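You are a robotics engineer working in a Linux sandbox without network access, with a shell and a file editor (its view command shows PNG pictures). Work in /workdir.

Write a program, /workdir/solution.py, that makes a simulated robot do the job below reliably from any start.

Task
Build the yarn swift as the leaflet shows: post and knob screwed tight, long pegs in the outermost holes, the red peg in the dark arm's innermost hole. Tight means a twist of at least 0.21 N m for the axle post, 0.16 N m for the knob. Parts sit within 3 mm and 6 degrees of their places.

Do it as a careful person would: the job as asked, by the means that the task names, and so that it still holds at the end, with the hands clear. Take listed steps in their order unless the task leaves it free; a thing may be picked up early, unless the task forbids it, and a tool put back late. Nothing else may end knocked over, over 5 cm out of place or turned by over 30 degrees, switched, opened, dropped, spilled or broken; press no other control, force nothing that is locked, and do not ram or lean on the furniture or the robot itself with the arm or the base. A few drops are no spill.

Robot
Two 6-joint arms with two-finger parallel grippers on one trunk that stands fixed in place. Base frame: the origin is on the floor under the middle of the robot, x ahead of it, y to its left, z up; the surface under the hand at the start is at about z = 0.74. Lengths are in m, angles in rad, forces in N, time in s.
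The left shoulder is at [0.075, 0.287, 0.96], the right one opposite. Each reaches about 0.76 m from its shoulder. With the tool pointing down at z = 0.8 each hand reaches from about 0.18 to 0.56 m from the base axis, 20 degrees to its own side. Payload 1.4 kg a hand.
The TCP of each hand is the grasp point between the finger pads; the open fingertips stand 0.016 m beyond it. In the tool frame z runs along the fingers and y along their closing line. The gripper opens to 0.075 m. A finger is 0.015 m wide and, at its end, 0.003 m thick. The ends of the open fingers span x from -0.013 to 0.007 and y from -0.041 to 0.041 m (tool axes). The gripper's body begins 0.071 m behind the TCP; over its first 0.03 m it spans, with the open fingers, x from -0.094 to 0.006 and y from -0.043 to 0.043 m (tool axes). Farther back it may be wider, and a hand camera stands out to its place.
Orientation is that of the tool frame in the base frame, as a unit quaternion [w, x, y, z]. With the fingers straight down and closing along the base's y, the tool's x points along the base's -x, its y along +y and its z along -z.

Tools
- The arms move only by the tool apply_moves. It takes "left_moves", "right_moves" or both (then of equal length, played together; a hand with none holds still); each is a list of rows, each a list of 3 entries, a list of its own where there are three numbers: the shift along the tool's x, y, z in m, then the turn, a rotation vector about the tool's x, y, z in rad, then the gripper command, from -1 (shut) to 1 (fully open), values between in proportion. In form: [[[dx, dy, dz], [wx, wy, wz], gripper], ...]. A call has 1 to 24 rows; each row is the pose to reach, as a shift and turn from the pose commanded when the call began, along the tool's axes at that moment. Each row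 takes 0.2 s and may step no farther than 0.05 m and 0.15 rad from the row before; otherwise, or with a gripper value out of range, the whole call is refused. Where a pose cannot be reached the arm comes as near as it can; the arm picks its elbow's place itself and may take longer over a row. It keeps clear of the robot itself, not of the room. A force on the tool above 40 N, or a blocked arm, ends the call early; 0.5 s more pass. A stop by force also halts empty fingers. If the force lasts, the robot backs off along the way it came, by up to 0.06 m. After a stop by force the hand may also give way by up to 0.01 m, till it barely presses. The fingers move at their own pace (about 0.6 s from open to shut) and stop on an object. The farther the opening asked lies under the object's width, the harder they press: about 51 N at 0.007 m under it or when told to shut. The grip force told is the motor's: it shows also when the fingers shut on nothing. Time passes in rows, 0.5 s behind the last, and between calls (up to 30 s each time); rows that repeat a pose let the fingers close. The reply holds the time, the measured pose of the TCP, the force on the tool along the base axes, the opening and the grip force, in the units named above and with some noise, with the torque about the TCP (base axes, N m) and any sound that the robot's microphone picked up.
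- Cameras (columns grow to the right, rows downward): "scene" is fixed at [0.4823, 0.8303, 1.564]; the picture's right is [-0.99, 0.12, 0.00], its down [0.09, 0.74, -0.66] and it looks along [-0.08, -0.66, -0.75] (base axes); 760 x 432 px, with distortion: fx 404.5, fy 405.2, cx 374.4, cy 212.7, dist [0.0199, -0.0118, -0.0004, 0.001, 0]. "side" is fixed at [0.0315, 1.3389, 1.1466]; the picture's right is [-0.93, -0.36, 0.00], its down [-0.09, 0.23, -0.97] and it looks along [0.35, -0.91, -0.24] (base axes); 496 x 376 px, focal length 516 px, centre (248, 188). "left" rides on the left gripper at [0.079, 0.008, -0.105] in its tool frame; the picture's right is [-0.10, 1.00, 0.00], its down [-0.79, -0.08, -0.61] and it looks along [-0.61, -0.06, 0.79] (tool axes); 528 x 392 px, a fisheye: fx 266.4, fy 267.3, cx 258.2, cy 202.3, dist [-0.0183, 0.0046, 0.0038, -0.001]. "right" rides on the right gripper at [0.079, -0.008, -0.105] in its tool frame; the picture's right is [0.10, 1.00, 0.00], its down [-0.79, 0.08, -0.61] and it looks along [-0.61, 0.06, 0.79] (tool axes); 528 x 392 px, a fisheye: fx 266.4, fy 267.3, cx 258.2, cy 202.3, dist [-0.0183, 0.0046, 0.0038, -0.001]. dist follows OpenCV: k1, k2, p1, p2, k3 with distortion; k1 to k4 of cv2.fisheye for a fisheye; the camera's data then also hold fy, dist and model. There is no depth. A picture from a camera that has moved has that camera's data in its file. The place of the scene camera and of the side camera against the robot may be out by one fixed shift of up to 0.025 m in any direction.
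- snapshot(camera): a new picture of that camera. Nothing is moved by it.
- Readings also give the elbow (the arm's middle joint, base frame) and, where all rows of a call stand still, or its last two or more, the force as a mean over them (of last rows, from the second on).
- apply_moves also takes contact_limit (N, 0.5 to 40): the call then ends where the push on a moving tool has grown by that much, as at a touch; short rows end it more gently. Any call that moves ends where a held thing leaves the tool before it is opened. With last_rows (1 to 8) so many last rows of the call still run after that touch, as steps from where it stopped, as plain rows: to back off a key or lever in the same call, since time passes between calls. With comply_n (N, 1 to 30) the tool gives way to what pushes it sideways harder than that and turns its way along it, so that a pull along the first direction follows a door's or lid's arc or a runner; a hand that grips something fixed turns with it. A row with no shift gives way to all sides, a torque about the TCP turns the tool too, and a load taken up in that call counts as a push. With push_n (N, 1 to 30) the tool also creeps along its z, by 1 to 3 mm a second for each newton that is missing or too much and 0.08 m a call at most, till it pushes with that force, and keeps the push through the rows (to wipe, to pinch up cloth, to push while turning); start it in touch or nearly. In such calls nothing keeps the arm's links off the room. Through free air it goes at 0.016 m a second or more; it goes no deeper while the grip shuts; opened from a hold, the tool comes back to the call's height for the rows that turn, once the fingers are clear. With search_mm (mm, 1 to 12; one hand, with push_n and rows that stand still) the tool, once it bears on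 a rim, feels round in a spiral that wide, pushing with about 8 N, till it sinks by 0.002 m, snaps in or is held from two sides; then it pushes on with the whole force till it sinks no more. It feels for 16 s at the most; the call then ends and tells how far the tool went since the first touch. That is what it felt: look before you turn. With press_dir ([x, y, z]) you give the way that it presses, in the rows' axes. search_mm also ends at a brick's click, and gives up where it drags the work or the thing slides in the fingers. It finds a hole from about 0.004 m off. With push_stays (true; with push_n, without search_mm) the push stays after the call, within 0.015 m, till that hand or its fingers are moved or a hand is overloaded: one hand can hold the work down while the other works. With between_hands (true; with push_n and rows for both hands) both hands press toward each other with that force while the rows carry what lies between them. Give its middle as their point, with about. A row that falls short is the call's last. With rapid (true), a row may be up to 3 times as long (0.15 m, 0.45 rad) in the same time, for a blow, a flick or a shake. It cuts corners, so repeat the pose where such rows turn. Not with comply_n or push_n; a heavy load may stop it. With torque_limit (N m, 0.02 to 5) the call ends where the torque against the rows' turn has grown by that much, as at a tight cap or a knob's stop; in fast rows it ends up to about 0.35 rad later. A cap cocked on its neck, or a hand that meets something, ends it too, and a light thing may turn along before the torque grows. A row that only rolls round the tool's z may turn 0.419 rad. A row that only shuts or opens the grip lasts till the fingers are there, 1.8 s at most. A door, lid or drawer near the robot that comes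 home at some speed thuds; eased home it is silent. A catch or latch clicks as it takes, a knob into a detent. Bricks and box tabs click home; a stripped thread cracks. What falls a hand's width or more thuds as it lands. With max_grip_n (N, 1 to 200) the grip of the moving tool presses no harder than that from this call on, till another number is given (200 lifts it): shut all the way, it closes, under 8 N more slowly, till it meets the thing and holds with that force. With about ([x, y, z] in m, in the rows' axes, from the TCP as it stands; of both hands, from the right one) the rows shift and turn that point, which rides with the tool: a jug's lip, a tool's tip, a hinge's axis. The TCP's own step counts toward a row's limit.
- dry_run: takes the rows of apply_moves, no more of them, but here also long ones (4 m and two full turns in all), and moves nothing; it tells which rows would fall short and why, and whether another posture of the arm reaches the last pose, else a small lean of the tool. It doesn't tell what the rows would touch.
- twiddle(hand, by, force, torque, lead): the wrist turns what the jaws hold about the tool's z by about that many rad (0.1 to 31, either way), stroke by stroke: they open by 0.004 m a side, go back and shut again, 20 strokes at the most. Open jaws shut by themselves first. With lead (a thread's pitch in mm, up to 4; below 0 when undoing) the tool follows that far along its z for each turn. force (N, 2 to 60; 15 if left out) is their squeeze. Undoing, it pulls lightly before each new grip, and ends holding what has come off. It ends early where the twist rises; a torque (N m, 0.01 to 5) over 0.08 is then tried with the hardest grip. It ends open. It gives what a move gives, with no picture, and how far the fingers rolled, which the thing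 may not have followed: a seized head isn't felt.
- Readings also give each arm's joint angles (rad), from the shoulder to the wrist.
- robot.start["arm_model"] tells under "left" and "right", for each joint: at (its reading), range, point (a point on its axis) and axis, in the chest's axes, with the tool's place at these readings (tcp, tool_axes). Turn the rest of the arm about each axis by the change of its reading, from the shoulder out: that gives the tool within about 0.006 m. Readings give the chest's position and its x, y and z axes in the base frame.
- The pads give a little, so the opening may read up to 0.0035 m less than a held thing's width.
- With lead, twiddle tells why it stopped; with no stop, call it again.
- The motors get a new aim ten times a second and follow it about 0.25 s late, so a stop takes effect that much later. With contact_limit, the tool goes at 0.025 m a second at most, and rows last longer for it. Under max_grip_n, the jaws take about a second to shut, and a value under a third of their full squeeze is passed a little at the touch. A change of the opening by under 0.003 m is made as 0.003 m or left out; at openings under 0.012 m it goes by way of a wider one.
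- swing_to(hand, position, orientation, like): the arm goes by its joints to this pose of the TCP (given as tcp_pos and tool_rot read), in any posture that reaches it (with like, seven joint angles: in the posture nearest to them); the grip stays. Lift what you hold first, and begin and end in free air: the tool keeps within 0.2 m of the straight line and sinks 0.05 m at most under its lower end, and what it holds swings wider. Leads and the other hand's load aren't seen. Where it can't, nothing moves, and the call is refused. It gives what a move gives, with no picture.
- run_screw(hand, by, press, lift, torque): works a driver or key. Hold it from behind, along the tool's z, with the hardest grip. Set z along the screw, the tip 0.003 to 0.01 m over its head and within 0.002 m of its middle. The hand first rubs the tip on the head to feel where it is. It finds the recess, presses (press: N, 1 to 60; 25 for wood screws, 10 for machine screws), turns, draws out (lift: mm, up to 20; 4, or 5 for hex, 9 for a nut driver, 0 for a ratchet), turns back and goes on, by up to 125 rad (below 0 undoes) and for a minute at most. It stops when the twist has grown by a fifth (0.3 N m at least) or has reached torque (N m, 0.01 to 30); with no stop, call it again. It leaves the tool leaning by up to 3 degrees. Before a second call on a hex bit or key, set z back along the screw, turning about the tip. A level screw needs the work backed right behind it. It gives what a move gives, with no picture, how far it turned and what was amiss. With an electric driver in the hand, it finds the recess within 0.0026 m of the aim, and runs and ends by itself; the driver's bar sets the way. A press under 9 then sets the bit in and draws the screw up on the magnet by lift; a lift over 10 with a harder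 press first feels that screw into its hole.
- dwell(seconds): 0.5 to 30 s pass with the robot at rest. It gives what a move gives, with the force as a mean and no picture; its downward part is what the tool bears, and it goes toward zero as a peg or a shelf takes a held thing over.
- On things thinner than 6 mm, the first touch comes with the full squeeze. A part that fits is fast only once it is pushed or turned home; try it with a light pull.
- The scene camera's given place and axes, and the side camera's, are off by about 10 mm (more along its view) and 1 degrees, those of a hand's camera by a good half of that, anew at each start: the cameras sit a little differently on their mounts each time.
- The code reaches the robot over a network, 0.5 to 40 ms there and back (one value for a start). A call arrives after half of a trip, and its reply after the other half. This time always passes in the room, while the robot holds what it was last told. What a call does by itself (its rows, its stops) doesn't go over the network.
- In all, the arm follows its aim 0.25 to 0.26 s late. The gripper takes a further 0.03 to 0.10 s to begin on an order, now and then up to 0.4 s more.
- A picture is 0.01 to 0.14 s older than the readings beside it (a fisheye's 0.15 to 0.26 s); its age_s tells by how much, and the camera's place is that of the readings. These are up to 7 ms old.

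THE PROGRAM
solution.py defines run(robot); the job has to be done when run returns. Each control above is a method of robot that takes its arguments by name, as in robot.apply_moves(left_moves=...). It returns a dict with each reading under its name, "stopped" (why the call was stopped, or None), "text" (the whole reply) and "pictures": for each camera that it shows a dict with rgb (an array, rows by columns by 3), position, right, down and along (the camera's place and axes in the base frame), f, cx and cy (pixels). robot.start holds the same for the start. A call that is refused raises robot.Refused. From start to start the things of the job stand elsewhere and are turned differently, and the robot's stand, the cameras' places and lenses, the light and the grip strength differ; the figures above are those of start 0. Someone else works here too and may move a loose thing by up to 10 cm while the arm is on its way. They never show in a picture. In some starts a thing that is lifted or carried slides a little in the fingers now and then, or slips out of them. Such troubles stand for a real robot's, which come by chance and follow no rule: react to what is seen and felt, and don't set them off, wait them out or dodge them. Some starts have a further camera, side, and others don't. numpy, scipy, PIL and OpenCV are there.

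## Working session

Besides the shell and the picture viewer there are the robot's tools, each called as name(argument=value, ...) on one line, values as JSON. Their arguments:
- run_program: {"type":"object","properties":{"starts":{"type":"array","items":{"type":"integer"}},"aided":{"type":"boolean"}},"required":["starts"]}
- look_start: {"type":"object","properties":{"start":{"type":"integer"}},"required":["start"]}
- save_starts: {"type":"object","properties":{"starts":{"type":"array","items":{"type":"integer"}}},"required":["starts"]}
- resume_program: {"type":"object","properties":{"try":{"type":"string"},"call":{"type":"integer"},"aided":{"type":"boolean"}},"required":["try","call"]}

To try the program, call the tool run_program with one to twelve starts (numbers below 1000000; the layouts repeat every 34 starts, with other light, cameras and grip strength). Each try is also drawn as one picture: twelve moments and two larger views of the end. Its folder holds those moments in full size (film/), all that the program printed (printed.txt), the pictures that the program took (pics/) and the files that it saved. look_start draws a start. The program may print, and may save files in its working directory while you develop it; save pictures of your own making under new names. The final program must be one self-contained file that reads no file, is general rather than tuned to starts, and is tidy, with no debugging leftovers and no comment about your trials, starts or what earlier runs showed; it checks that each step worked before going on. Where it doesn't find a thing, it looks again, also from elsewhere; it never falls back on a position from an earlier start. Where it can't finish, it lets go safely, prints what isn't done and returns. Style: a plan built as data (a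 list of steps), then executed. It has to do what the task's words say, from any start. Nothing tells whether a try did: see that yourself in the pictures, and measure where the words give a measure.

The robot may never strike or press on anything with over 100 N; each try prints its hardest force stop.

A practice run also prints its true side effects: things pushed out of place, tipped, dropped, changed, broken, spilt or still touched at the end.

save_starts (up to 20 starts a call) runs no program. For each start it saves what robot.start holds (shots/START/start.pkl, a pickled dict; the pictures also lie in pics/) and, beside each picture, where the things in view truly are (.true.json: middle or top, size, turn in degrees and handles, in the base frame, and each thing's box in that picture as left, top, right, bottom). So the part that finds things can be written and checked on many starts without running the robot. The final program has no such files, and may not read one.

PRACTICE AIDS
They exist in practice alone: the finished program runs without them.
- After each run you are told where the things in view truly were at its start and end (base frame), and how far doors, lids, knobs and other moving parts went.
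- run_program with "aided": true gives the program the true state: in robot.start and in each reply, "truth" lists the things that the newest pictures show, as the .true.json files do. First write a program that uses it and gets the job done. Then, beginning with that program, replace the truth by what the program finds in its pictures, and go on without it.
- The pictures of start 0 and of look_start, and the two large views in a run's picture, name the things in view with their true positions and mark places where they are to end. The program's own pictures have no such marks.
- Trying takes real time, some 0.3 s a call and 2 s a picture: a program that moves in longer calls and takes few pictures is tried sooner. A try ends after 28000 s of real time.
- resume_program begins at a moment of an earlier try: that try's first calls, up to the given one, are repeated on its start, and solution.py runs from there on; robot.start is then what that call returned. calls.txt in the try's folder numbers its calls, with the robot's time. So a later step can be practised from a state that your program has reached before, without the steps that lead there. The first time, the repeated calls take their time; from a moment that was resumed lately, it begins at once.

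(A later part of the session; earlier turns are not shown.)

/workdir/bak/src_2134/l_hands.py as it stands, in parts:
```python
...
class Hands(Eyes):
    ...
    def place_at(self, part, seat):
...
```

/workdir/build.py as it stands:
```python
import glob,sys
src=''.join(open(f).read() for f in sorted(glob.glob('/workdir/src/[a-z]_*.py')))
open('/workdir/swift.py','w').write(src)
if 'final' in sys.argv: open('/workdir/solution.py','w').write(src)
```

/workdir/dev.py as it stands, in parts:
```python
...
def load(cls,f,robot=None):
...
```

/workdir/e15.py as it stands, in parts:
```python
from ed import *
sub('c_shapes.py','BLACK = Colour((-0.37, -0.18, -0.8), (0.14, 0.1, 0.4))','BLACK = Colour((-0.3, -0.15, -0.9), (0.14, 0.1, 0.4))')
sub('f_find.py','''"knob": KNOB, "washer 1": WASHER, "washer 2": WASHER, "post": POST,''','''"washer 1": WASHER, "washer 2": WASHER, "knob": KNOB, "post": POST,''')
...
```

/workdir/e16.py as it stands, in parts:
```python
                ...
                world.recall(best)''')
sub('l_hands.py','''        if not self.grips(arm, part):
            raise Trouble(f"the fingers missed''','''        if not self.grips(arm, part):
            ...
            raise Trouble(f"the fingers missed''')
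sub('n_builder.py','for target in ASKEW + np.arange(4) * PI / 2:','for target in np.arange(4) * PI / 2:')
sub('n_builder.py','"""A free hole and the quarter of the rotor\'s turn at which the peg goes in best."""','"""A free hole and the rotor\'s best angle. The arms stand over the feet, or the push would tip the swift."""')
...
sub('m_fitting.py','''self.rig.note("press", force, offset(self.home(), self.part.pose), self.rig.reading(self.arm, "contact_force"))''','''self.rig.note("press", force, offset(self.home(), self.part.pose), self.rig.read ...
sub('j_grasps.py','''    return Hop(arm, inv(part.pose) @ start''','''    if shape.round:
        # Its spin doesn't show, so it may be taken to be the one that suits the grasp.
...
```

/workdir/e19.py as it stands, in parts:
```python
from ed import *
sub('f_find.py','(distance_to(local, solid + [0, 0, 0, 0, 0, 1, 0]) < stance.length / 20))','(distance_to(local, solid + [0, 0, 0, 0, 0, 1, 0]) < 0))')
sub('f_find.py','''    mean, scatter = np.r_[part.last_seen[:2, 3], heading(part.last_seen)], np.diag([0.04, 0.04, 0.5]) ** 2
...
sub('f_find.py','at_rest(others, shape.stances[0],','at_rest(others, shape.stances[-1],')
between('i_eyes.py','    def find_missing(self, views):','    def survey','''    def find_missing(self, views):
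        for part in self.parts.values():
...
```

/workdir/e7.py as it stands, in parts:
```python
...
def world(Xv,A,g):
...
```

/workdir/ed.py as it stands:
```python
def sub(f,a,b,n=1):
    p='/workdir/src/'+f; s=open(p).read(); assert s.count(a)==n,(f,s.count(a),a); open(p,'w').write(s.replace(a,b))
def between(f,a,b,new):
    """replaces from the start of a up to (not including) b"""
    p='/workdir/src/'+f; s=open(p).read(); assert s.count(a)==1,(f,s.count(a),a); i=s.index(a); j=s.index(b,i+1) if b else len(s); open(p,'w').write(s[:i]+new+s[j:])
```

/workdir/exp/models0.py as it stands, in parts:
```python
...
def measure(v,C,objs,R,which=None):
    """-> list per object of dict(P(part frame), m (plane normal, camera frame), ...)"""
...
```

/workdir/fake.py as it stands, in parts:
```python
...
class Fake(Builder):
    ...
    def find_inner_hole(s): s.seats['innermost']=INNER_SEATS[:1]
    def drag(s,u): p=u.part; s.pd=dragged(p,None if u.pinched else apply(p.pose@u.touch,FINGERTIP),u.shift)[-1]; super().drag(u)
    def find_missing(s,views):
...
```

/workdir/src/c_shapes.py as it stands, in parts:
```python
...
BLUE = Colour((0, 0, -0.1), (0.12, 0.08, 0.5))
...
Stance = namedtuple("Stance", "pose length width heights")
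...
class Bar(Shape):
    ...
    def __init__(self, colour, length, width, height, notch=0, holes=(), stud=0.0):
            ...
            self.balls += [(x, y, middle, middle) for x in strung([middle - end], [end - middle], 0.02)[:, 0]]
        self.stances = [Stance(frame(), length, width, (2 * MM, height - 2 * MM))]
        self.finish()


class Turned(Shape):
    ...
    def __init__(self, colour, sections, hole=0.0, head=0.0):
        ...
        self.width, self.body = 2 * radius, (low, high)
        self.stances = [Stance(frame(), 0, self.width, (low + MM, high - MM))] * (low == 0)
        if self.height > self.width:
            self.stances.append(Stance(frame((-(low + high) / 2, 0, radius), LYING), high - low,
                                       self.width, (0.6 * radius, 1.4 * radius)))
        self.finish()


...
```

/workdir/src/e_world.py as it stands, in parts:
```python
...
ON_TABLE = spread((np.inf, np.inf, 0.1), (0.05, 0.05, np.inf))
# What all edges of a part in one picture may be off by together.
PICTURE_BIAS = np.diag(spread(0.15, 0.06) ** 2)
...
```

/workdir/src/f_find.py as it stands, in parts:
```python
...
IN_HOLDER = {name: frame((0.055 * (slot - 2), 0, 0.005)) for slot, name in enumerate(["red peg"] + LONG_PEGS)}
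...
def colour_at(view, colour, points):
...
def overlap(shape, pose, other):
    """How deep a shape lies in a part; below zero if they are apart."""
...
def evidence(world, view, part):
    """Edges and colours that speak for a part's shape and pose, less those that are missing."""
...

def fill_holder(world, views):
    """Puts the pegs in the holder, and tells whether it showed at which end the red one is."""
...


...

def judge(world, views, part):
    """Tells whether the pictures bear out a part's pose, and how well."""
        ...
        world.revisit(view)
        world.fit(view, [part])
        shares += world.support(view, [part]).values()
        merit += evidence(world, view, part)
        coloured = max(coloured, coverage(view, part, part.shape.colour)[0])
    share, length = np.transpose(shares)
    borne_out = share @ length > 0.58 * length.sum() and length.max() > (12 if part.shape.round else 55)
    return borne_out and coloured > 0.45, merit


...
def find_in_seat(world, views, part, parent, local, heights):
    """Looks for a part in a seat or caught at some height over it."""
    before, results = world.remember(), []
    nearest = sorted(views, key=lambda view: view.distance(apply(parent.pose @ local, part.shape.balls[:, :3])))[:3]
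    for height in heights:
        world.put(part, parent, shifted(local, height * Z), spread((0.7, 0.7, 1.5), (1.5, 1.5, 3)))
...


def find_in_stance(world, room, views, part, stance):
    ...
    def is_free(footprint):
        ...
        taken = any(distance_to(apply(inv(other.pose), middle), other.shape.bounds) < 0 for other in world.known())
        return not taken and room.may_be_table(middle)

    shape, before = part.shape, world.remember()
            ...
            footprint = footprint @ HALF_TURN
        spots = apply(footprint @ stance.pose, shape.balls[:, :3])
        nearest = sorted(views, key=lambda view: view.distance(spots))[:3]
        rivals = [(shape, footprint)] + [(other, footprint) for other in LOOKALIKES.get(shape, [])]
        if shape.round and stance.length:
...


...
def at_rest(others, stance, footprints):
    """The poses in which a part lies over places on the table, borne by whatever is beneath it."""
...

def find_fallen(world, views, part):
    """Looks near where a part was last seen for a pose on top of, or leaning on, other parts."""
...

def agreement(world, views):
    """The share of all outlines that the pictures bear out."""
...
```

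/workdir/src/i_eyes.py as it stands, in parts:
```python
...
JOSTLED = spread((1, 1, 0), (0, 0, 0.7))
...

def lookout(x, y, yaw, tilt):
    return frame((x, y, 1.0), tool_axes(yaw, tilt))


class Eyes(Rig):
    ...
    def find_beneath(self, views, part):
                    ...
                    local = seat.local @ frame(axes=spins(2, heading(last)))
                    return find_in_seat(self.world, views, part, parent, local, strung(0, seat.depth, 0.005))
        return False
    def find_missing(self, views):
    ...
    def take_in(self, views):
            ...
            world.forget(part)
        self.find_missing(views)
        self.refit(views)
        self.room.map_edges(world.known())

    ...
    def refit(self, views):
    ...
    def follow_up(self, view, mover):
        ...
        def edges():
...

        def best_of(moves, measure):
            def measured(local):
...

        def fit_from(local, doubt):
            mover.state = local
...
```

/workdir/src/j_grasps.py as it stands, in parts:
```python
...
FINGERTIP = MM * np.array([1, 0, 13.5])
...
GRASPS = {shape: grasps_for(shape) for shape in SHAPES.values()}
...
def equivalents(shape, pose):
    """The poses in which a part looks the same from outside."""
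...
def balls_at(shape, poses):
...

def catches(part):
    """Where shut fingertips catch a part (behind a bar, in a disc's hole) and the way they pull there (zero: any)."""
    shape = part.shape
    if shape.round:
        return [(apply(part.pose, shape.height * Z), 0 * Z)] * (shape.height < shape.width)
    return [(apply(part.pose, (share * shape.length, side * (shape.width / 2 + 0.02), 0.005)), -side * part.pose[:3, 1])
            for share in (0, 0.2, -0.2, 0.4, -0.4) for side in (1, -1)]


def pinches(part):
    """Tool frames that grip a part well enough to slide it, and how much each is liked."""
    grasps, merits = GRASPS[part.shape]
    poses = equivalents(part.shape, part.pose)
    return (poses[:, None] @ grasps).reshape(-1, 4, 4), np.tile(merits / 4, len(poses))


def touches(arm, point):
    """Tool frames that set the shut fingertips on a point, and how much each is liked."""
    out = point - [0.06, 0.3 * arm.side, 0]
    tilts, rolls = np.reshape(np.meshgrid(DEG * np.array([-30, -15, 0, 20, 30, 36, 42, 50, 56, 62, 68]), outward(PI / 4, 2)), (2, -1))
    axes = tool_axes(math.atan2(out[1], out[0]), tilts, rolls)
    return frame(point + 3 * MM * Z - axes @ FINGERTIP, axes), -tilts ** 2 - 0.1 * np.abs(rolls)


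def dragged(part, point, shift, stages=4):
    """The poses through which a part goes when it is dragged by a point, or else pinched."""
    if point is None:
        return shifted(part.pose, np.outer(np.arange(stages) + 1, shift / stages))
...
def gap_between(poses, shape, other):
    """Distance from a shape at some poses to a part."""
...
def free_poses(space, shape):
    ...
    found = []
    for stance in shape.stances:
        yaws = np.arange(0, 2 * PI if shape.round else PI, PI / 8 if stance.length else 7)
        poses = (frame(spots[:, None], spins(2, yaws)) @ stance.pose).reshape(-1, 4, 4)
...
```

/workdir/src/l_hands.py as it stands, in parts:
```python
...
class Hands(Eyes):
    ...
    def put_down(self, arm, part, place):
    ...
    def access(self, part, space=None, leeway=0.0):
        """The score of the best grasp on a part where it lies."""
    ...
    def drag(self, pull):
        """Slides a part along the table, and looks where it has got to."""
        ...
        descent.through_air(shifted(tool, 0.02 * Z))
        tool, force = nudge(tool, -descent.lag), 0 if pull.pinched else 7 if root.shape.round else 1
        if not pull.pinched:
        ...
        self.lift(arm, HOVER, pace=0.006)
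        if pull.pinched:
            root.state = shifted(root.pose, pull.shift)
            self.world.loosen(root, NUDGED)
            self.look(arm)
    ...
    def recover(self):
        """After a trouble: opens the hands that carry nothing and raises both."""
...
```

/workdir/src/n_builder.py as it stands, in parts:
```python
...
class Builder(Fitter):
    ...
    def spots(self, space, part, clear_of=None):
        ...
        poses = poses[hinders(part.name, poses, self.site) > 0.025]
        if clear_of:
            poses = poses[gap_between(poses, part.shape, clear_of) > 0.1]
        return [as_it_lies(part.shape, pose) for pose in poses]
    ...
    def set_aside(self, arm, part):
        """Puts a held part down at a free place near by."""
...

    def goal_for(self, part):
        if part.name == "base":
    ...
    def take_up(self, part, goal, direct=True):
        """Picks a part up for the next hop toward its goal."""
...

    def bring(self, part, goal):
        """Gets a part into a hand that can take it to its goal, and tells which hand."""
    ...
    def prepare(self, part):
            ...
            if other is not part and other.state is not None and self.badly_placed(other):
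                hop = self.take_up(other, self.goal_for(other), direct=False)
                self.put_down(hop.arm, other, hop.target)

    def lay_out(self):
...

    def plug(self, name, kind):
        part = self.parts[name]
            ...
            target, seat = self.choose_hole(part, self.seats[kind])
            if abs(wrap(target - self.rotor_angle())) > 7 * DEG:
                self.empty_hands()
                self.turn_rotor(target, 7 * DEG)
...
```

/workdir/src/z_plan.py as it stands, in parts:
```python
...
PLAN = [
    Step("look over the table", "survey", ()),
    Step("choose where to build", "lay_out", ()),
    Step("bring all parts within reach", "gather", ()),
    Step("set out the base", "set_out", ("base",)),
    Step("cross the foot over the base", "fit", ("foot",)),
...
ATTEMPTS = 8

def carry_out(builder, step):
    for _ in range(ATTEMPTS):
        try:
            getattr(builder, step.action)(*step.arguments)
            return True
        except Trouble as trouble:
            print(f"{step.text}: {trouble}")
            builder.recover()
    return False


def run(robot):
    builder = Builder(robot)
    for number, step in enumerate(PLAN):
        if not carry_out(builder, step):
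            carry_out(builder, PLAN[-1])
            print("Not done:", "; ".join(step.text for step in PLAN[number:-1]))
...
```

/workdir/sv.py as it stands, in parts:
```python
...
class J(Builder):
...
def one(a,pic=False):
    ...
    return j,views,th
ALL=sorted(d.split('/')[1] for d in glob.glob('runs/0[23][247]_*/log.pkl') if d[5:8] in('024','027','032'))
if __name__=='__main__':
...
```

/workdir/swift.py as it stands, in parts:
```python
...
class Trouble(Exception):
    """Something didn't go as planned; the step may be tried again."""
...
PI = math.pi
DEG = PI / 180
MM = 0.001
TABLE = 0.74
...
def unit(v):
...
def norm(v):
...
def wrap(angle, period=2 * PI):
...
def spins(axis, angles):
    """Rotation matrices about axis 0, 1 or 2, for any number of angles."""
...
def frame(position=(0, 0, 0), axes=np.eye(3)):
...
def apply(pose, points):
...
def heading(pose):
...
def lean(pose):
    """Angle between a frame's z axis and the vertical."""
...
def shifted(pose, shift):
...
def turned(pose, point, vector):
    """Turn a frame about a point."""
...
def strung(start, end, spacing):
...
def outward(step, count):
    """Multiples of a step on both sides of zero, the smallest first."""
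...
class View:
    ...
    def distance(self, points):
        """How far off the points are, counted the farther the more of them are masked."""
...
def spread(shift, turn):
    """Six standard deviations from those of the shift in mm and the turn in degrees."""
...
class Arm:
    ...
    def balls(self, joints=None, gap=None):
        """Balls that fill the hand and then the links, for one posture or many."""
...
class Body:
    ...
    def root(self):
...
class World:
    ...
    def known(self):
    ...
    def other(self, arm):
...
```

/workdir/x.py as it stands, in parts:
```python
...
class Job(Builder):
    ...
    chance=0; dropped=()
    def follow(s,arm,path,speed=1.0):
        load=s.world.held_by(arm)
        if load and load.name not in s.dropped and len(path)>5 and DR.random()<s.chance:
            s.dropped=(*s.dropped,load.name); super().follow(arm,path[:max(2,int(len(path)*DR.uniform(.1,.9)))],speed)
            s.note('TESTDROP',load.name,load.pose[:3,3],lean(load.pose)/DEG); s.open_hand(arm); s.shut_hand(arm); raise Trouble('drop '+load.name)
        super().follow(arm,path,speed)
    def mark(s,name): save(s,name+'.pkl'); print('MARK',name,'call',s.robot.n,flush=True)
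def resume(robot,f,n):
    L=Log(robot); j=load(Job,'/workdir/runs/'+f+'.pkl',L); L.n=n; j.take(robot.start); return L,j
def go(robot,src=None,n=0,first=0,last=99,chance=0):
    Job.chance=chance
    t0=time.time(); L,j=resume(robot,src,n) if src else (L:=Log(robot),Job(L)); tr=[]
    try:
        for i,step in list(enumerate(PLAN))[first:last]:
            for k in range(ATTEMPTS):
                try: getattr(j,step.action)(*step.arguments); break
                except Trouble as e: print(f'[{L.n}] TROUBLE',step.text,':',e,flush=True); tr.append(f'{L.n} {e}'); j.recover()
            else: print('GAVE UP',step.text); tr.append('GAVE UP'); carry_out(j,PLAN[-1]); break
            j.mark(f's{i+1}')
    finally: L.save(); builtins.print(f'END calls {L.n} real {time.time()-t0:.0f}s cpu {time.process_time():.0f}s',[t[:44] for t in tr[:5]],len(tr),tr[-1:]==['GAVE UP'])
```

```bash
cd /workdir; export OMP_NUM_THREADS=1; cat > e1.py <<'E'
from ed import *
sub('i_eyes.py','strung(0, seat.depth, 0.005))','np.linspace(0, seat.depth, 7))')
sub('c_shapes.py','''        self.stances = [Stance(frame(), length, width, (2 * MM, height - 2 * MM))]
''','''        self.stances = self.steady = [Stance(frame(), length, width, (2 * MM, height - 2 * MM))]
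''')
sub('c_shapes.py','''        self.stances = [Stance(frame(), 0, self.width, (low + MM, high - MM))] * (low == 0)
''','''        self.stances = [Stance(frame(), 0, self.width, (low + MM, high - MM))]
''')
sub('c_shapes.py','''(0.6 * radius, 1.4 * radius)))
''','''(0.6 * radius, 1.4 * radius)))
        self.steady = self.stances[1:] if low else self.stances
''')
sub('j_grasps.py','''    for stance in shape.stances:
        yaws''','''    for stance in shape.steady:
        yaws''')
sub('f_find.py','''    borne_out = share @ length > 0.58 * length.sum() and length.max() > (12 if part.shape.round else 55)
    return borne_out and coloured > 0.45, merit
''','''    least_share, least_length = (0.58, 12) if part.shape.round else (0.75, 55)
    return share @ length > least_share * length.sum() and length.max() > least_length and coloured > 0.45, merit
''')
sub('f_find.py','''        return not taken and room.may_be_table(middle)
''','''        return not taken and all(room.may_be_table(middle + share * stance.length * footprint[:3, 0])
                                 for share in (-0.35, 0, 0.35))
''')
between('f_find.py','def find_fallen(','def agreement(','''def fallen_pose(world, views, others, part, stance):
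    """Searches at random near where a part was last seen for the resting pose that best shows its colour."""
    shape = part.shape
    points = shape.edges[::1 + len(shape.edges) // 60, 0]
    points = points + 2 * MM * unit(shape.bounds[:3] - points)
    mean = np.r_[part.last_seen[:2, 3], heading(part.last_seen)]
    scatter = np.diag([0.04, 0.04, 2 if shape.round else 0.5]) ** 2
    for _ in range(6):
        draws = world.random.multivariate_normal(mean, scatter, 2000)
        poses = at_rest(others, stance, frame(draws * (1, 1, 0) + TABLE * Z, spins(2, draws[:, 2])))
        spots = apply(poses, points)
        scores = sum(colour_at(view, shape.colour, spots) - colour_at(view, BLUE, spots) for view in views)
        best = np.argsort(-scores.sum(1))[:30]
        mean, scatter = draws[best[0]], np.cov(draws[best].T) + 0.02 * scatter
    return poses[best[0]]


def find_fallen(world, views, part):
    """Looks for a part that lies on top of other parts, or leans on them."""
    others = [other for other in world.known() if other.root.parent is None]
    results = [(-np.inf, before := world.remember())]
    for stance in part.shape.steady:
        world.put(part, None, fallen_pose(world, views, others, part, stance), spread(4, 4))
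        nearest = nearest_views(views, part.shape, part.pose)
        judge(world, nearest, part)
        fits, merit = judge(world, nearest, part)
        if fits and all(overlap(part.shape, part.pose, other) < 5 * MM for other in others):
            results.append((merit, world.remember()))
        world.recall(before)
    world.recall(max(results, key=by_score)[1])


''')
sub('f_find.py','''def judge(world''','''def nearest_views(views, shape, pose):
    return sorted(views, key=lambda view: view.distance(apply(pose, shape.balls[:, :3])))[:3]


def judge(world''')
sub('f_find.py','''    before, results = world.remember(), []
    nearest = sorted(views, key=lambda view: view.distance(apply(parent.pose @ local, part.shape.balls[:, :3])))[:3]
''','''    before, nearest, results = world.remember(), nearest_views(views, part.shape, parent.pose @ local), []
''')
sub('f_find.py','''        spots = apply(footprint @ stance.pose, shape.balls[:, :3])
        nearest = sorted(views, key=lambda view: view.distance(spots))[:3]
''','''        nearest = nearest_views(views, shape, footprint @ stance.pose)
''')
between('j_grasps.py','def catches(','def touches(','''def catches(part):
    """Where shut fingertips catch a part (behind it, in a disc's hole) and the way they pull there (zero: any)."""
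    shape, pose = part.shape, part.pose
    if not shape.round:
        points, across = apply(pose, np.outer(outward(0.2 * shape.length, 2), X)), pose[:3, 1]
    elif lean(pose) > PI / 4:
        points, across = apply(pose, [np.mean(shape.body) * Z]), np.cross(Z, pose[:3, 2])
    else:
        return [(apply(pose, shape.height * Z), 0 * Z)] * (shape.height < shape.width)
    return [((point - way * (shape.width / 2 + 0.02)) * [1, 1, 0] + (TABLE + 0.005) * Z, way)
            for point in points for way in (across, -across)]


def pinches(part):
    """Tool frames that grip a part well enough to slide it, and how much each is liked."""
    grasps, merits = GRASPS[part.shape]
    poses = equivalents(part.shape, part.pose)
    tools, merits = (poses[:, None] @ grasps).reshape(-1, 4, 4), np.tile(merits / 4, len(poses))
    if not part.shape.round or lean(part.pose) < PI / 4:
        return tools, merits
    # What lies free to roll swings into line with fingers that close on it askew.
    skews = outward(17 * DEG, 2)
    return (np.array([turned(tool, apply(tool, 0.005 * Z), skew * Z) for skew in skews for tool in tools]),
            np.concatenate([merits - 2 * abs(skew) for skew in skews]))


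''')
sub('l_hands.py','7 if root.shape.round else 1','7 if root.shape.round and lean(root.pose) < PI / 4 else 1')
sub('l_hands.py','''        if pull.pinched:
            root.state = shifted(root.pose, pull.shift)
''','''        if pull.pinched and lean(root.pose) < PI / 4:
            root.state = shifted(root.pose, pull.shift)
''')
sub('n_builder.py','''    def goal_for(self, part):''','''    def reconsider(self):
        """Sets down what the hands hold and forgets it, so that it is looked for anew."""
        for part in filter(None, map(self.world.held_by, self.arms)):
            self.set_aside(part.parent, part)
            self.world.forget(part)

    def goal_for(self, part):''')
sub('n_builder.py','''        if clear_of:
''','''        if part.name in IN_HOLDER:
            poses = poses[norm(balls_at(part.shape, poses)[..., :2] - self.site[:2, 3]).min(1) > ROTOR_RADIUS]
        if clear_of:
''')
sub('n_builder.py','''    def plug(self, name, kind):''','''    def retrieve(self, part, goal):
        """Turns the rotor off a peg that has fallen beneath it, and lays the peg in the open."""
        def worth(angle):
            with self.supposing_turn(angle):
                gap = min(gap_between(shifted(part.pose, 0.08 * Z), part.shape, self.parts[name])
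                          for name in ("dark arm", "light arm"))
                return max(self.access(part), -6) + 10 * gap - 0.1 * abs(angle)

        self.turn_rotor(self.rotor_angle() + max(outward(PI / 12, 11), key=worth), 6 * DEG)
        self.lay_aside(part, goal)

    def plug(self, name, kind):''')
sub('n_builder.py','''            if abs(wrap(target - self.rotor_angle())) > 7 * DEG:
''','''            with self.supposing_turn(wrap(target - self.rotor_angle())):
                goal, shut_in = place_at(self.parts, part, seat), part.parent is None and self.access(part) == -np.inf
            if shut_in:
                self.retrieve(part, goal)
            if abs(wrap(target - self.rotor_angle())) > 7 * DEG:
''')
sub('n_builder.py','''                hop = self.take_up(other, self.goal_for(other), direct=False)
                self.put_down(hop.arm, other, hop.target)
''','''                self.lay_aside(other, self.goal_for(other))
''')
sub('n_builder.py','''    def bring(self, part, goal):''','''    def lay_aside(self, part, goal):
        """Takes a part to a free place from which it can go on to its goal."""
        hop = self.take_up(part, goal, direct=False)
        self.put_down(hop.arm, part, hop.target)

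    def bring(self, part, goal):''')
between('z_plan.py','def carry_out(','def run(','''def carry_out(builder, step):
    """Tries a step until it succeeds. Whatever goes wrong, the hands are first brought to safety."""
    for attempt in range(ATTEMPTS):
        try:
            getattr(builder, step.action)(*step.arguments)
            return True
        except Exception as trouble:
            print(f"{step.text}: {trouble}")
        with suppress(Exception):
            builder.recover()
            if attempt % 3 == 1:
                builder.reconsider()
    return False


''')
E
python3 e1.py; python3 build.py; python3 - <<'E'
s=open('/workdir/x.py').read()
a="""                except Trouble as e: print(f'[{L.n}] TROUBLE',step.text,':',e,flush=True); tr.append(f'{L.n} {e}'); j.recover()
"""
b="""                except Trouble as e: print(f'[{L.n}] TROUBLE',step.text,':',e,flush=True); tr.append(f'{L.n} {e}')
                except Exception as e: print(f'[{L.n}] CRASH',traceback.format_exc()); tr.append(f'{L.n} CRASH {e}')
                try:
                    j.recover()
                    if k%3==1: j.reconsider()
                except Trouble as e: print(f'[{L.n}] TROUBLE in recover',e)
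                except Exception as e: print(f'[{L.n}] CRASH',traceback.format_exc()); tr.append(f'{L.n} CRASH {e}')
"""
assert a in s; open('/workdir/x.py','w').write(s.replace(a,b))
s=open('/workdir/fake.py').read()
a="s.pd=dragged(p,None if u.pinched else apply(p.pose@u.touch,FINGERTIP),u.shift)[-1]; super().drag(u)"
b="""s.pd=dragged(p,None if u.pinched else apply(p.pose@u.touch,FINGERTIP),u.shift)[-1]; s.swing(u); super().drag(u)
    def swing(s,u):
        p=u.part
        if u.pinched and lean(p.pose)>PI/4:
            t=p.pose@u.touch; y=t[:3,1]; a=p.pose[:3,2]; k=wrap(math.atan2(y[1],y[0])-math.atan2(a[1],a[0])-PI/2,PI); s.pd=shifted(turned(p.pose,apply(t,.005*Z),k*Z),u.shift)"""
assert a in s; open('/workdir/fake.py','w').write(s.replace(a,b))
E
cat > mc2.py <<'E'
"""replays the saved failures: mc2.py STEP prefix [file]"""
from fake import *
step=int(sys.argv[1])
def f(fn,v=False):
    k=load(Fake,fn); k.v=v; k.log=[]; res='ok'; t=time.time()
    for pname,seat in list(k.holes.items()): k.holes[pname]=next(s for s in OUTER_SEATS if s.parent==seat.parent and np.allclose(s.local,seat.local))
    k.seats={'outermost':OUTER_SEATS}
    for i in range(2):
        try: getattr(k,PLAN[step].action)(*PLAN[step].arguments); res='ok'; break
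        except Trouble as e: res=str(e)
    print(fn,f'{time.time()-t:.0f}s',res,[w[0]+('P' if w[0]=='drag' and w[-1] else '') for w in k.log],flush=True)
if len(sys.argv)>3: f(sys.argv[3],True)
else:
    from multiprocessing import Pool
    Pool(2).map(f,sorted(glob.glob(f'mc/{sys.argv[2]}*')),1)
E
tail -n 3 /tmp/bash_jobs.1000/1ba089677046/stdout; time python3 mc2.py 12 long
```

```text
27 4 [0.217 0.177] -94 hub [0.42 0.18] holder [ 0.37 -0.07] no hand can take the post there []
30 6 [ 0.355 -0.461] 118 hub [0.39 0.14] holder [ 0.4  -0.24] no hand can take the post there ['aside']
109 of 120 drags 2
mc/long0_3.pkl 19s ok ['holes', 'sweep', 'hop', 'sweep', 'hop']
mc/long0_4.pkl 23s ok ['holes', 'sweep', 'hop', 'sweep', 'hop']
mc/long0_7.pkl 7s no hand can take the long peg 2 there ['holes', 'sweep', 'holes']
mc/long0_8.pkl 11s ok ['holes', 'dragP', 'hop', 'hop']
mc/long12_4.pkl 13s ok ['holes', 'sweep', 'hop', 'sweep', 'hop']
mc/long12_5.pkl 14s ok ['holes', 'sweep', 'hop', 'sweep', 'hop']
mc/long12_7.pkl 14s ok ['holes', 'sweep', 'hop', 'sweep', 'hop']
mc/long12_8.pkl 12s ok ['holes', 'sweep', 'hop', 'sweep', 'hop']
mc/long15_3.pkl 11s ok ['holes', 'sweep', 'drag', 'drag', 'hop', 'sweep', 'hop']
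mc/long15_7.pkl 16s ok ['holes', 'sweep', 'hop', 'sweep', 'hop']
mc/long21_6.pkl 23s ok ['holes', 'sweep', 'hop', 'sweep', 'hop', 'hop']
mc/long24_2.pkl 13s ok ['holes', 'dragP', 'hop', 'hop']
mc/long24_5.pkl 16s ok ['holes', 'sweep', 'dragP', 'hop', 'sweep', 'hop']
mc/long30_2.pkl 5s no hand can take the long peg 2 there ['holes', 'sweep', 'holes']
mc/long27_3.pkl 20s ok ['holes', 'sweep', 'dragP', 'hop', 'sweep', 'hop']
mc/long6_2.pkl 12s ok ['holes', 'sweep', 'dragP', 'hop', 'sweep', 'hop']
mc/long3_7.pkl 17s ok ['holes', 'sweep', 'hop', 'sweep', 'hop']
mc/long6_4.pkl 17s ok ['holes', 'sweep', 'hop', 'sweep', 'hop']
mc/long9_3.pkl 6s no hand can take the long peg 2 there ['holes', 'sweep', 'holes']
mc/long6_5.pkl 25s ok ['holes', 'sweep', 'hop', 'sweep', 'hop']
mc/long9_8.pkl 6s no hand can take the long peg 2 there ['holes', 'sweep', 'holes', 'sweep']
real	2m30.966s
user	4m53.743s
sys	0m3.573s
```

```bash
cd /workdir; export OMP_NUM_THREADS=1; time python3 mc2.py 5 post
```

```text
mc/post24_3.pkl 3s no hand can take the post there []
mc/post27_4.pkl 10s ok ['dragP', 'hop', 'hop', 'span']
mc/post24_7.pkl 24s ok ['dragP', 'hop', 'hop', 'hop', 'span']
mc/post30_6.pkl 17s ok ['dragP', 'hop', 'hop', 'span']
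mc/post3_4.pkl 17s ok ['drag', 'dragP', 'hop', 'hop', 'hop', 'span']
mc/post6_1.pkl 14s ok ['drag', 'hop', 'hop', 'span']
mc/post6_10.pkl 13s ok ['dragP', 'hop', 'hop', 'span']
mc/post6_2.pkl 12s ok ['aside', 'aside', 'drag', 'hop', 'hop', 'span']
mc/post6_4.pkl 2s no hand can take the post there []
mc/post6_7.pkl 14s ok ['drag', 'hop', 'hop', 'hop', 'span']
mc/post6_9.pkl 13s ok ['dragP', 'hop', 'hop', 'span']
real	1m9.961s
user	2m14.990s
sys	0m2.062s
```

```bash
cd /workdir; export OMP_NUM_THREADS=1; python3 - <<'E'
s=open('/workdir/x.py').read()
i=s.index("    def follow(s,arm,path"); j=s.index("    def mark(")
s=s[:i]+'''    def follow(s,arm,path,speed=1.0):
        load=s.world.held_by(arm)
        if load and load.name not in s.dropped and len(path)>12:
            s.dropped=(*s.dropped,load.name)
            if DR.random()<s.chance:
                s.cut=int(DR.integers(3,14))
                with suppress(Trouble): super().follow(arm,path,speed)
                s.resync(arm); s.note('TESTDROP',load.name,load.pose[:3,3],lean(load.pose)/DEG); s.shut_hand(arm); raise Trouble('drop '+load.name)
        super().follow(arm,path,speed)
    cut=0
    def call(s,c,**k):
        if s.cut:
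            (h,rows),=k.items(); n=min(s.cut,len(rows)-3); s.cut=0
            super().call(c,**{h:rows[:n]+[[a,b,.6] for a,b,_ in rows[n:n+3]]}); raise Trouble('cut')
        return super().call(c,**k)
'''+s[j:]
open('/workdir/x.py','w').write(s)
E
sed -i "s/glob.glob('runs\/0\[23\]\[247\]_\*\/log.pkl') if d\[5:8\] in('024','027','032')/glob.glob('runs\/0*\/log.pkl') if d[5:8] in('027','032','033')/" sv.py; time timeout 570 python3 sv.py 2>&1 | cut -c1-150
```

```text
027_start14 24s [([0.99, 0.93], 0)] final [0.97, 0.92] 14 []
027_start16 28s [([0.94, 0.9], 0)] final [0.88, 0.88] 11 []
027_start2 27s [([0.94, 0.89], 0)] final [0.92, 0.91] 32 ['no holder', 'no red peg', 'no long peg 1', 'no long peg 2', 'no long peg 3', 'no long peg 4
027_start21 34s [([0.94, 0.91], 0)] final [0.9, 0.93] 6 []
027_start24 26s [([0.98, 0.97], 0)] final [0.96, 0.97] 12 []
027_start27 29s [([0.93, 0.9], 0)] final [0.96, 0.91] 13 []
027_start28 25s [([0.98, 0.96], 0)] final [0.97, 0.95] 14 []
027_start6 35s [([0.93, 0.93], 0)] final [0.96, 0.92] 8 ['no light arm']
027_start5 51s [([0.58, 0.37], 2), ([0.96, 0.87], 0)] final [0.96, 0.88] 4 []
027_start9 26s [([0.94, 0.89], 0)] final [0.92, 0.93] 14 ['no holder', 'no red peg', 'no long peg 1', 'no long peg 2', 'no long peg 3', 'no long peg 4
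032_start10 35s [([0.95, 0.93], 0)] final [0.92, 0.95] 8 []
032_start12 35s [([0.88, 0.85], 0)] final [0.89, 0.89] 16 ['no light arm']
032_start13 31s [([0.96, 0.87], 0)] final [0.94, 0.87] 10 []
032_start17 25s [([0.98, 0.92], 0)] final [0.96, 0.95] 7 ['no holder', 'no red peg', 'no long peg 1', 'no long peg 2', 'no long peg 3', 'no long peg 4
032_start19 28s [([0.94, 0.89], 0)] final [0.92, 0.89] 4 ['no holder', 'no red peg', 'no long peg 1', 'no long peg 2', 'no long peg 3', 'no long peg 4
032_start15 94s [([0.88, 0.23], 1), ([0.84, 0.78], 1), ([0.75, 0.69], 1), ([0.92, 0.86], 1)] final [0.94, 0.9] 11 ['no light arm']
032_start20 32s [([0.96, 0.89], 0)] final [0.95, 0.89] 12 []
032_start22 28s [([0.97, 0.92], 0)] final [0.95, 0.91] 3 []
032_start36 32s [([0.92, 0.9], 0)] final [0.89, 0.92] 19 []
032_start40 33s [([0.95, 0.93], 0)] final [0.94, 0.93] 18 []
032_start43 30s [([0.96, 0.91], 0)] final [0.96, 0.91] 14 []
033_start23 31s [([0.91, 0.87], 0)] final [0.92, 0.9] 6 []
032_start5 78s [([0.84, 0.27], 1), ([0.97, 0.17], 0), ([0.97, 0.89], 0)] final [0.97, 0.9] 4 []
033_start25 58s [([0.56, 0.25], 3), ([0.95, 0.91], 0)] final [0.95, 0.86] 8 []
033_start26 27s [([0.96, 0.95], 0)] final [0.94, 0.94] 12 []
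033_start29 25s [([0.97, 0.95], 0)] final [0.96, 0.96] 2 []
033_start30 29s [([0.93, 0.93], 0)] final [0.92, 0.92] 16 []
033_start32 28s [([0.95, 0.91], 0)] final [0.92, 0.9] 9 []
033_start73 28s [([0.97, 0.91], 0)] final [0.96, 0.92] 4 []
033_start77 26s [([0.92, 0.91], 0)] final [0.93, 0.92] 14 []
real	9m30.018s
user	0m0.464s
sys	0m0.044s
```

```bash
cd /workdir; export OMP_NUM_THREADS=1; cat > t27.py <<'E'
from sv import *
oj=S.judge; on=[False]
def judge(world,views,part):
    r=oj(world,views,part); sh=[]
    if on[0] and not part.shape.round:
        for v in views: world.revisit(v); sh+=[np.round(x,2).tolist() for x in world.support(v,[part]).values()]
        if r[1]>0: out.append(f'   judge {part.name} {part.shape is SHAPES[part.name]} {part.pose[:2,3]} {r[0]} {round(r[1])} {sh}')
    return r
S.judge=judge
fm=J.find_missing
def g(s,views): on[0]=True; fm(s,views); on[0]=False
J.find_missing=g
out=[]
def f(a): out.clear(); one(a); print('\n'.join(out),flush=True)
from multiprocessing import Pool
Pool(2).map(f,sys.argv[1:],1)
E
python3 t27.py 027_start2 027_start6 032_start17 032_start12 | cut -c1-170
```

```text
027_start2 28s [([0.94, 0.89], 0)] final [0.92, 0.91] 32 ['no holder', 'no red peg', 'no long peg 1', 'no long peg 2', 'no long peg 3', 'no long peg 4']
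   judge holder True [ 0.423 -0.292] False 153 [[0.4, 108.96], [0.9, 94.44], [0.95, 79.88]]
   judge holder True [ 0.533 -0.11 ] False 26 [[0.51, 110.22], [0.29, 119.23], [0.25, 95.66]]
   judge light arm True [0.562 0.482] True 281 [[0.99, 150.16], [1.0, 142.76], [0.66, 127.01]]
   judge dark arm True [0.45  0.304] True 368 [[0.98, 201.57], [0.98, 157.45], [0.98, 115.73]]
   judge base True [0.458 0.159] True 274 [[0.87, 161.3], [0.99, 135.0], [0.95, 118.62]]
   judge base False [0.458 0.159] True 211 [[0.83, 152.25], [0.92, 130.84], [0.91, 115.43]]
   judge foot True [ 0.515 -0.108] True 209 [[1.0, 135.64], [0.95, 114.16], [0.57, 133.68]]
   judge foot False [ 0.515 -0.108] False 141 [[0.82, 143.83], [0.5, 124.14], [0.46, 141.74]]
   judge foot False [ 0.533 -0.11 ] False 40 [[0.34, 122.33], [0.62, 114.68], [0.33, 120.74]]
027_start6 34s [([0.93, 0.93], 0)] final [0.96, 0.92] 8 ['no light arm']
   judge holder True [ 0.43  -0.162] True 227 [[1.0, 145.58], [0.99, 123.05], [1.0, 99.67]]
   judge light arm True [0.542 0.635] False 260 [[0.62, 157.82], [0.77, 110.3], [0.99, 65.41]]
   judge light arm True [0.494 0.311] False 284 [[0.93, 186.03], [0.94, 139.27], [0.88, 101.12]]
   judge dark arm True [0.494 0.31 ] True 343 [[0.98, 192.44], [0.92, 144.62], [0.97, 107.21]]
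   judge base True [0.434 0.03 ] False 210 [[0.85, 160.11], [0.45, 135.29], [0.85, 145.6]]
   judge base False [0.434 0.03 ] True 301 [[0.99, 152.37], [0.99, 127.35], [1.0, 138.16]]
   judge base False [0.418 0.025] False 21 [[0.52, 142.32], [0.19, 118.09], [0.46, 124.89]]
   judge base True [0.486 0.21 ] True 248 [[0.79, 133.1], [0.98, 105.95], [0.98, 131.65]]
   judge base False [0.487 0.21 ] True 194 [[1.0, 124.44], [0.96, 95.63], [0.93, 126.48]]
   judge foot True [0.434 0.03 ] True 301 [[0.99, 152.34], [0.99, 127.36], [0.99, 138.18]]
   judge foot False [0.434 0.03 ] False 209 [[0.85, 160.1], [0.48, 135.3], [0.85, 145.61]]
   judge foot False [0.418 0.025] False 22 [[0.56, 142.29], [0.19, 118.1], [0.46, 124.91]]
032_start17 25s [([0.98, 0.92], 0)] final [0.96, 0.95] 7 ['no holder', 'no red peg', 'no long peg 1', 'no long peg 2', 'no long peg 3', 'no long peg 4']
   judge holder True [ 0.338 -0.13 ] False 160 [[0.64, 136.33], [0.99, 91.48], [0.46, 82.09]]
   judge holder True [0.581 0.251] False 93 [[0.39, 125.24], [0.49, 91.89], [0.4, 89.88]]
   judge light arm True [0.469 0.598] True 305 [[0.94, 136.22], [0.95, 153.24], [0.98, 103.13]]
   judge dark arm True [0.497 0.513] True 314 [[0.98, 174.67], [0.91, 126.55], [0.99, 86.05]]
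   judge base True [0.339 0.375] True 272 [[0.97, 133.0], [1.0, 129.5], [0.92, 117.13]]
   judge base False [0.339 0.375] True 223 [[0.94, 123.38], [0.92, 119.44], [0.83, 107.17]]
   judge foot True [0.58  0.234] True 286 [[0.99, 156.29], [0.96, 120.68], [0.99, 118.15]]
   judge foot False [0.58  0.234] True 197 [[0.82, 160.6], [0.84, 127.21], [0.8, 116.94]]
   judge foot False [0.581 0.25 ] False 65 [[0.4, 144.63], [0.38, 113.97], [0.4, 104.36]]
032_start12 34s [([0.88, 0.85], 0)] final [0.89, 0.88] 16 ['no light arm']
   judge holder True [ 0.384 -0.167] True 216 [[1.0, 148.26], [1.0, 109.89], [0.57, 95.26]]
   judge light arm True [0.554 0.589] False 262 [[0.43, 163.25], [0.56, 131.67], [0.98, 95.17]]
   judge light arm True [0.389 0.468] False 262 [[0.93, 200.02], [0.94, 114.18], [0.93, 102.56]]
   judge dark arm True [0.389 0.468] True 316 [[0.94, 207.04], [0.99, 121.99], [0.97, 104.42]]
   judge base True [0.393 0.166] True 226 [[0.93, 128.54], [0.77, 115.73], [1.0, 113.43]]
   judge base False [0.393 0.166] True 185 [[0.7, 117.72], [0.73, 108.62], [0.99, 113.9]]
   judge base False [0.398 0.165] False 17 [[0.28, 118.86], [0.46, 100.4], [0.13, 102.48]]
   judge foot True [0.243 0.236] True 186 [[0.62, 160.74], [1.0, 120.12], [0.67, 88.42]]
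   judge foot False [0.243 0.236] False 109 [[0.48, 169.96], [0.53, 129.54], [0.59, 94.08]]
```

```bash
cd /workdir; export OMP_NUM_THREADS=1; python3 - <<'E'
from ed import *
sub('f_find.py','(0.58, 12) if part.shape.round else (0.75, 55)','(0.58, 12) if part.shape.round else (0.58 if len(views) > 2 else 0.8, 55)')
E
python3 build.py; python3 sv.py 027_start2 027_start6 032_start17 032_start12 027_start9 032_start19 032_start15 033_start80 033_start81 033_start83 033_start88 | cut -c1-150; python3 t26.py 034_start38 s8 'light arm' 307 318
```

```text
027_start2 31s [([0.94, 0.89], 0)] final [0.93, 0.88] 20 []
027_start6 31s [([0.96, 0.93], 0)] final [0.93, 0.92] 10 []
032_start17 25s [([0.98, 0.92], 0)] final [0.97, 0.92] 7 []
032_start12 33s [([0.89, 0.85], 0)] final [0.89, 0.89] 16 ['no light arm']
027_start9 26s [([0.94, 0.89], 0)] final [0.94, 0.9] 14 []
032_start19 28s [([0.94, 0.89], 0)] final [0.94, 0.87] 5 []
032_start15 70s [([0.88, 0.23], 1), ([0.84, 0.78], 1), ([0.92, 0.86], 1)] final [0.88, 0.91] 10 []
033_start80 82s [([0.77, 0.25], 1), ([0.43, 0.24], 0), ([0.9, 0.87], 1)] final [0.89, 0.86] 18 []
033_start83 31s [([0.9, 0.87], 0)] final [0.87, 0.9] 11 []
033_start81 82s [([0.87, 0.42], 1), ([0.93, 0.28], 0), ([0.93, 0.89], 0)] final [0.91, 0.89] 10 []
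033_start88 50s [([0.91, 0.35], 0), ([0.96, 0.94], 0)] final [0.93, 0.96] 4 []
   judge light arm [0.324 0.529 0.74 ] -11 0 False 25 [[0.22, 72.94]]
1 0.5s ['light arm'] [([0.443, 0.503, 0.75], 169.0, 0)]
   judge light arm [0.369 0.519 0.74 ] -11 0 False 48 [[0.66, 90.85], [0.67, 80.16]]
2 0.5s ['light arm'] [([0.443, 0.503, 0.75], 169.0, 0)]
   judge light arm [0.369 0.52  0.74 ] -11 0 True 60 [[0.66, 91.03], [0.45, 64.0], [0.78, 78.72]]
3 0.6s [] [([0.443, 0.503, 0.75], 169.0, 0)]
    [0.369 0.52  0.75 ] -11.259840845467634 0.018352075673578456
```

```bash
cd /workdir; export OMP_NUM_THREADS=1; timeout 575 python3 fake.py 0 3 5 8 11 14 17 20 23 26 29 32 | cut -c1-150
```

```text
3 32s site [0.41 0.19] -60 hops 16 aside 0 drag 0 sweeps 5 span [3.9, 3.9] holes [-0.4, -0.3, -0.5, -0.5, -0.8] [] ok
0 40s site [0.4  0.15] 105 hops 18 aside 0 drag 0 sweeps 5 span [3.9, 3.9] holes [-0.2, -0.4, -0.4, -0.5, -0.6] [] ok
5 32s site [0.4  0.15] -165 hops 18 aside 0 drag 0 sweeps 5 span [3.9, 3.9] holes [-0.2, -0.4, -0.4, -0.4, -0.5] [] ok
8 33s site [0.41 0.17] 0 hops 17 aside 0 drag 0 sweeps 5 span [3.9, 3.9] holes [-0.1, -0.4, -0.4, -0.5, -0.7] [] ok
11 37s site [0.4  0.17] 0 hops 18 aside 0 drag 0 sweeps 5 span [3.9, 3.9] holes [-0.1, -0.3, -0.3, -0.3, -0.5] [] ok
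14 29s site [0.39 0.38] -165 hops 17 aside 0 drag 1 sweeps 3 span [3.9, 3.9] holes [-0.2, -0.2, -0.3, -0.5, -0.4] [] ok
20 26s site [0.39 0.18] 30 hops 17 aside 0 drag 0 sweeps 3 span [3.9, 3.9] holes [-0.3, -0.3, -0.5, -0.6, -0.4] [] ok
17 29s site [0.39 0.16] 15 hops 16 aside 0 drag 0 sweeps 3 span [3.9, 3.9] holes [-0.2, -0.1, -0.3, -0.4, -0.2] [] ok
23 36s site [0.39 0.15] -165 hops 18 aside 0 drag 0 sweeps 5 span [3.9, 3.9] holes [-0.2, -0.4, -0.4, -0.4, -0.5] [] ok
26 37s site [0.41 0.17] -90 hops 16 aside 0 drag 0 sweeps 5 span [3.9, 3.9] holes [-0.1, -0.3, -0.3, -0.4, -0.5] [] ok
32 23s site [0.4  0.17] -165 hops 16 aside 0 drag 0 sweeps 5 span [3.9, 3.9] holes [-0.2, -0.4, -0.4, -0.4, -0.9] [] ok
29 32s site [0.39 0.17] 15 hops 18 aside 0 drag 0 sweeps 3 span [3.9, 3.9] holes [-0.2, -0.1, -0.3, -0.4, -0.2] [] ok
```

```bash
cd /workdir; export OMP_NUM_THREADS=1; python3 - <<'E'
from ed import *
sub('f_find.py','''def fill_holder(''','''def best_move(world, part, moves, measure):
    """The pose in its parent to which one of the moves takes a part, at which a measure is largest."""
    def measured(local):
        with world.supposing(part, local):
            return measure()
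    return max(part.local @ moves, key=measured)


def slide_along(world, view, bar):
    """Settles where along its length a bar lies, which its sides alone leave open."""
    start, merit = bar.local, evidence(world, view, bar)
    bar.state = best_move(world, bar, frame(np.outer(outward(0.015, 12), X)), lambda: evidence(world, view, bar))
    if evidence(world, view, bar) < merit + 4:
        bar.state = start
    else:
        world.loosen(bar, spread((6, 6, 0), 0))
        world.fit(view, [bar])


def fill_holder(''')
sub('f_find.py','''        world.fit(view, [part])
    filled =''','''        world.fit(view, [part])
        if view is views[0] and not part.shape.round:
            slide_along(world, view, part)
    filled =''')
between('i_eyes.py','        def best_of(','        def fit_from(','')
sub('i_eyes.py','best_of(','best_move(world, mover, ',2)
sub('i_eyes.py','''        self.find_missing(views)
        self.refit(views)
''','''        for _ in range(2):
            self.find_missing(views)
            self.refit(views)
''')
E
python3 build.py;  python3 t26.py 034_start38 s8 'light arm' 307 318; (python3 sv.py > sv.out 2>&1 &) ; sleep 550; cut -c1-150 sv.out
```

```text
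   judge light arm [0.481 0.497 0.74 ] -11 0 True 54 [[0.89, 125.75]]
1 0.6s [] [([0.443, 0.503, 0.75], 169.0, 0)]
    [0.481 0.497 0.75 ] -11.34113412448802 0.007393343489735382
027_start14 27s [([0.99, 0.93], 0)] final [0.97, 0.92] 14 []
027_start16 34s [([0.94, 0.9], 0)] final [0.93, 0.89] 10 []
027_start2 33s [([0.95, 0.89], 0)] final [0.93, 0.88] 20 []
027_start21 42s [([0.94, 0.91], 0)] final [0.9, 0.94] 6 []
027_start24 29s [([0.98, 0.97], 0)] final [0.96, 0.97] 12 []
027_start27 39s [([0.93, 0.91], 0)] final [0.95, 0.91] 13 []
027_start28 28s [([0.98, 0.96], 0)] final [0.97, 0.95] 14 []
027_start6 39s [([0.96, 0.93], 0)] final [0.94, 0.92] 10 []
027_start5 67s [([0.33, 0.31], 1), ([0.96, 0.89], 0)] final [0.96, 0.89] 4 []
027_start9 31s [([0.94, 0.9], 0)] final [0.94, 0.9] 14 []
032_start10 36s [([0.95, 0.94], 0)] final [0.92, 0.95] 8 []
032_start12 42s [([0.89, 0.85], 0)] final [0.89, 0.89] 16 ['no light arm']
032_start15 69s [([0.89, 0.27], 1), ([0.92, 0.86], 1)] final [0.88, 0.91] 11 []
032_start17 27s [([0.98, 0.92], 0)] final [0.97, 0.92] 7 []
032_start13 110s [([0.79, 0.41], 1), ([0.87, 0.44], 0), ([0.95, 0.87], 0)] final [0.95, 0.87] 11 []
032_start19 31s [([0.94, 0.88], 0)] final [0.94, 0.87] 5 []
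032_start20 39s [([0.96, 0.89], 0)] final [0.94, 0.9] 4 []
032_start22 30s [([0.97, 0.92], 0)] final [0.95, 0.91] 3 []
032_start36 37s [([0.92, 0.9], 0)] final [0.89, 0.91] 20 []
032_start40 40s [([0.94, 0.92], 0)] final [0.94, 0.93] 18 []
032_start43 28s [([0.96, 0.91], 0)] final [0.96, 0.91] 14 []
033_start23 33s [([0.91, 0.87], 0)] final [0.92, 0.9] 6 []
032_start5 79s [([0.79, 0.32], 1), ([0.97, 0.89], 0)] final [0.96, 0.9] 4 []
033_start26 31s [([0.96, 0.95], 0)] final [0.94, 0.94] 12 []
```

```bash
cd /workdir; export OMP_NUM_THREADS=1; sleep 120; tail -n 9 sv.out | cut -c1-150; python3 - <<'E'
from ed import *
between('f_find.py','def slide_along(','def fill_holder(','''def slide_along(world, view, bar):
    """Settles where along its length a bar lies, which its sides alone leave open."""
    def edges():
        return evidence(world, view, bar)

    start, merit = bar.local, edges()
    for step, count in ((0.02, 9), (2 * MM, 18)):
        bar.state = best_move(world, bar, frame(np.outer(outward(step, count), X)), edges)
        if edges() < merit + 4:
            bar.state = start
            return
    world.loosen(bar, JOSTLED)
    world.fit(view, [bar])


''')
s=open('src/i_eyes.py').read(); i=s.index('CREEP ='); j=s.index('\n\ndef lookout'); block=s[i:j]
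open('src/i_eyes.py','w').write(s[:i]+s[j:])
sub('e_world.py','# What all edges','# What may befall a part between two pictures.\n'+block+'# What all edges')
E
python3 build.py;  python3 t26.py 034_start38 s8 'light arm' 307 318; python3 t27.py 032_start12 | grep -E "light|start"; python3 sv.py 032_start12 >/dev/null
```

```text
033_start23 33s [([0.91, 0.87], 0)] final [0.92, 0.9] 6 []
032_start5 79s [([0.79, 0.32], 1), ([0.97, 0.89], 0)] final [0.96, 0.9] 4 []
033_start26 31s [([0.96, 0.95], 0)] final [0.94, 0.94] 12 []
033_start25 98s [([0.64, 0.22], 0), ([0.79, 0.68], 0), ([0.96, 0.89], 0)] final [0.95, 0.86] 8 []
033_start29 29s [([0.97, 0.95], 0)] final [0.96, 0.96] 2 []
033_start30 36s [([0.93, 0.93], 0)] final [0.93, 0.92] 16 []
033_start32 36s [([0.94, 0.91], 0)] final [0.92, 0.9] 9 []
033_start77 30s [([0.92, 0.92], 0)] final [0.93, 0.92] 14 []
033_start73 32s [([0.96, 0.92], 0)] final [0.95, 0.92] 4 []
   judge light arm [0.452 0.503 0.74 ] -11 0 True 72 [[1.0, 117.75]]
1 0.7s [] [([0.443, 0.503, 0.75], 169.0, 0)]
    [0.452 0.503 0.75 ] -11.345771801069462 0.007048163424990381
032_start12 42s [([0.89, 0.85], 0)] final [0.89, 0.89] 16 ['no light arm']
   judge light arm True [0.554 0.589] False 261 [[0.43, 163.23], [0.56, 131.67], [0.99, 95.2]]
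   judge light arm True [0.389 0.468] False 264 [[0.94, 200.01], [0.95, 114.23], [0.93, 102.56]]
   judge light arm True [0.553 0.589] False 260 [[0.43, 163.17], [0.48, 131.74], [0.98, 95.27]]
```

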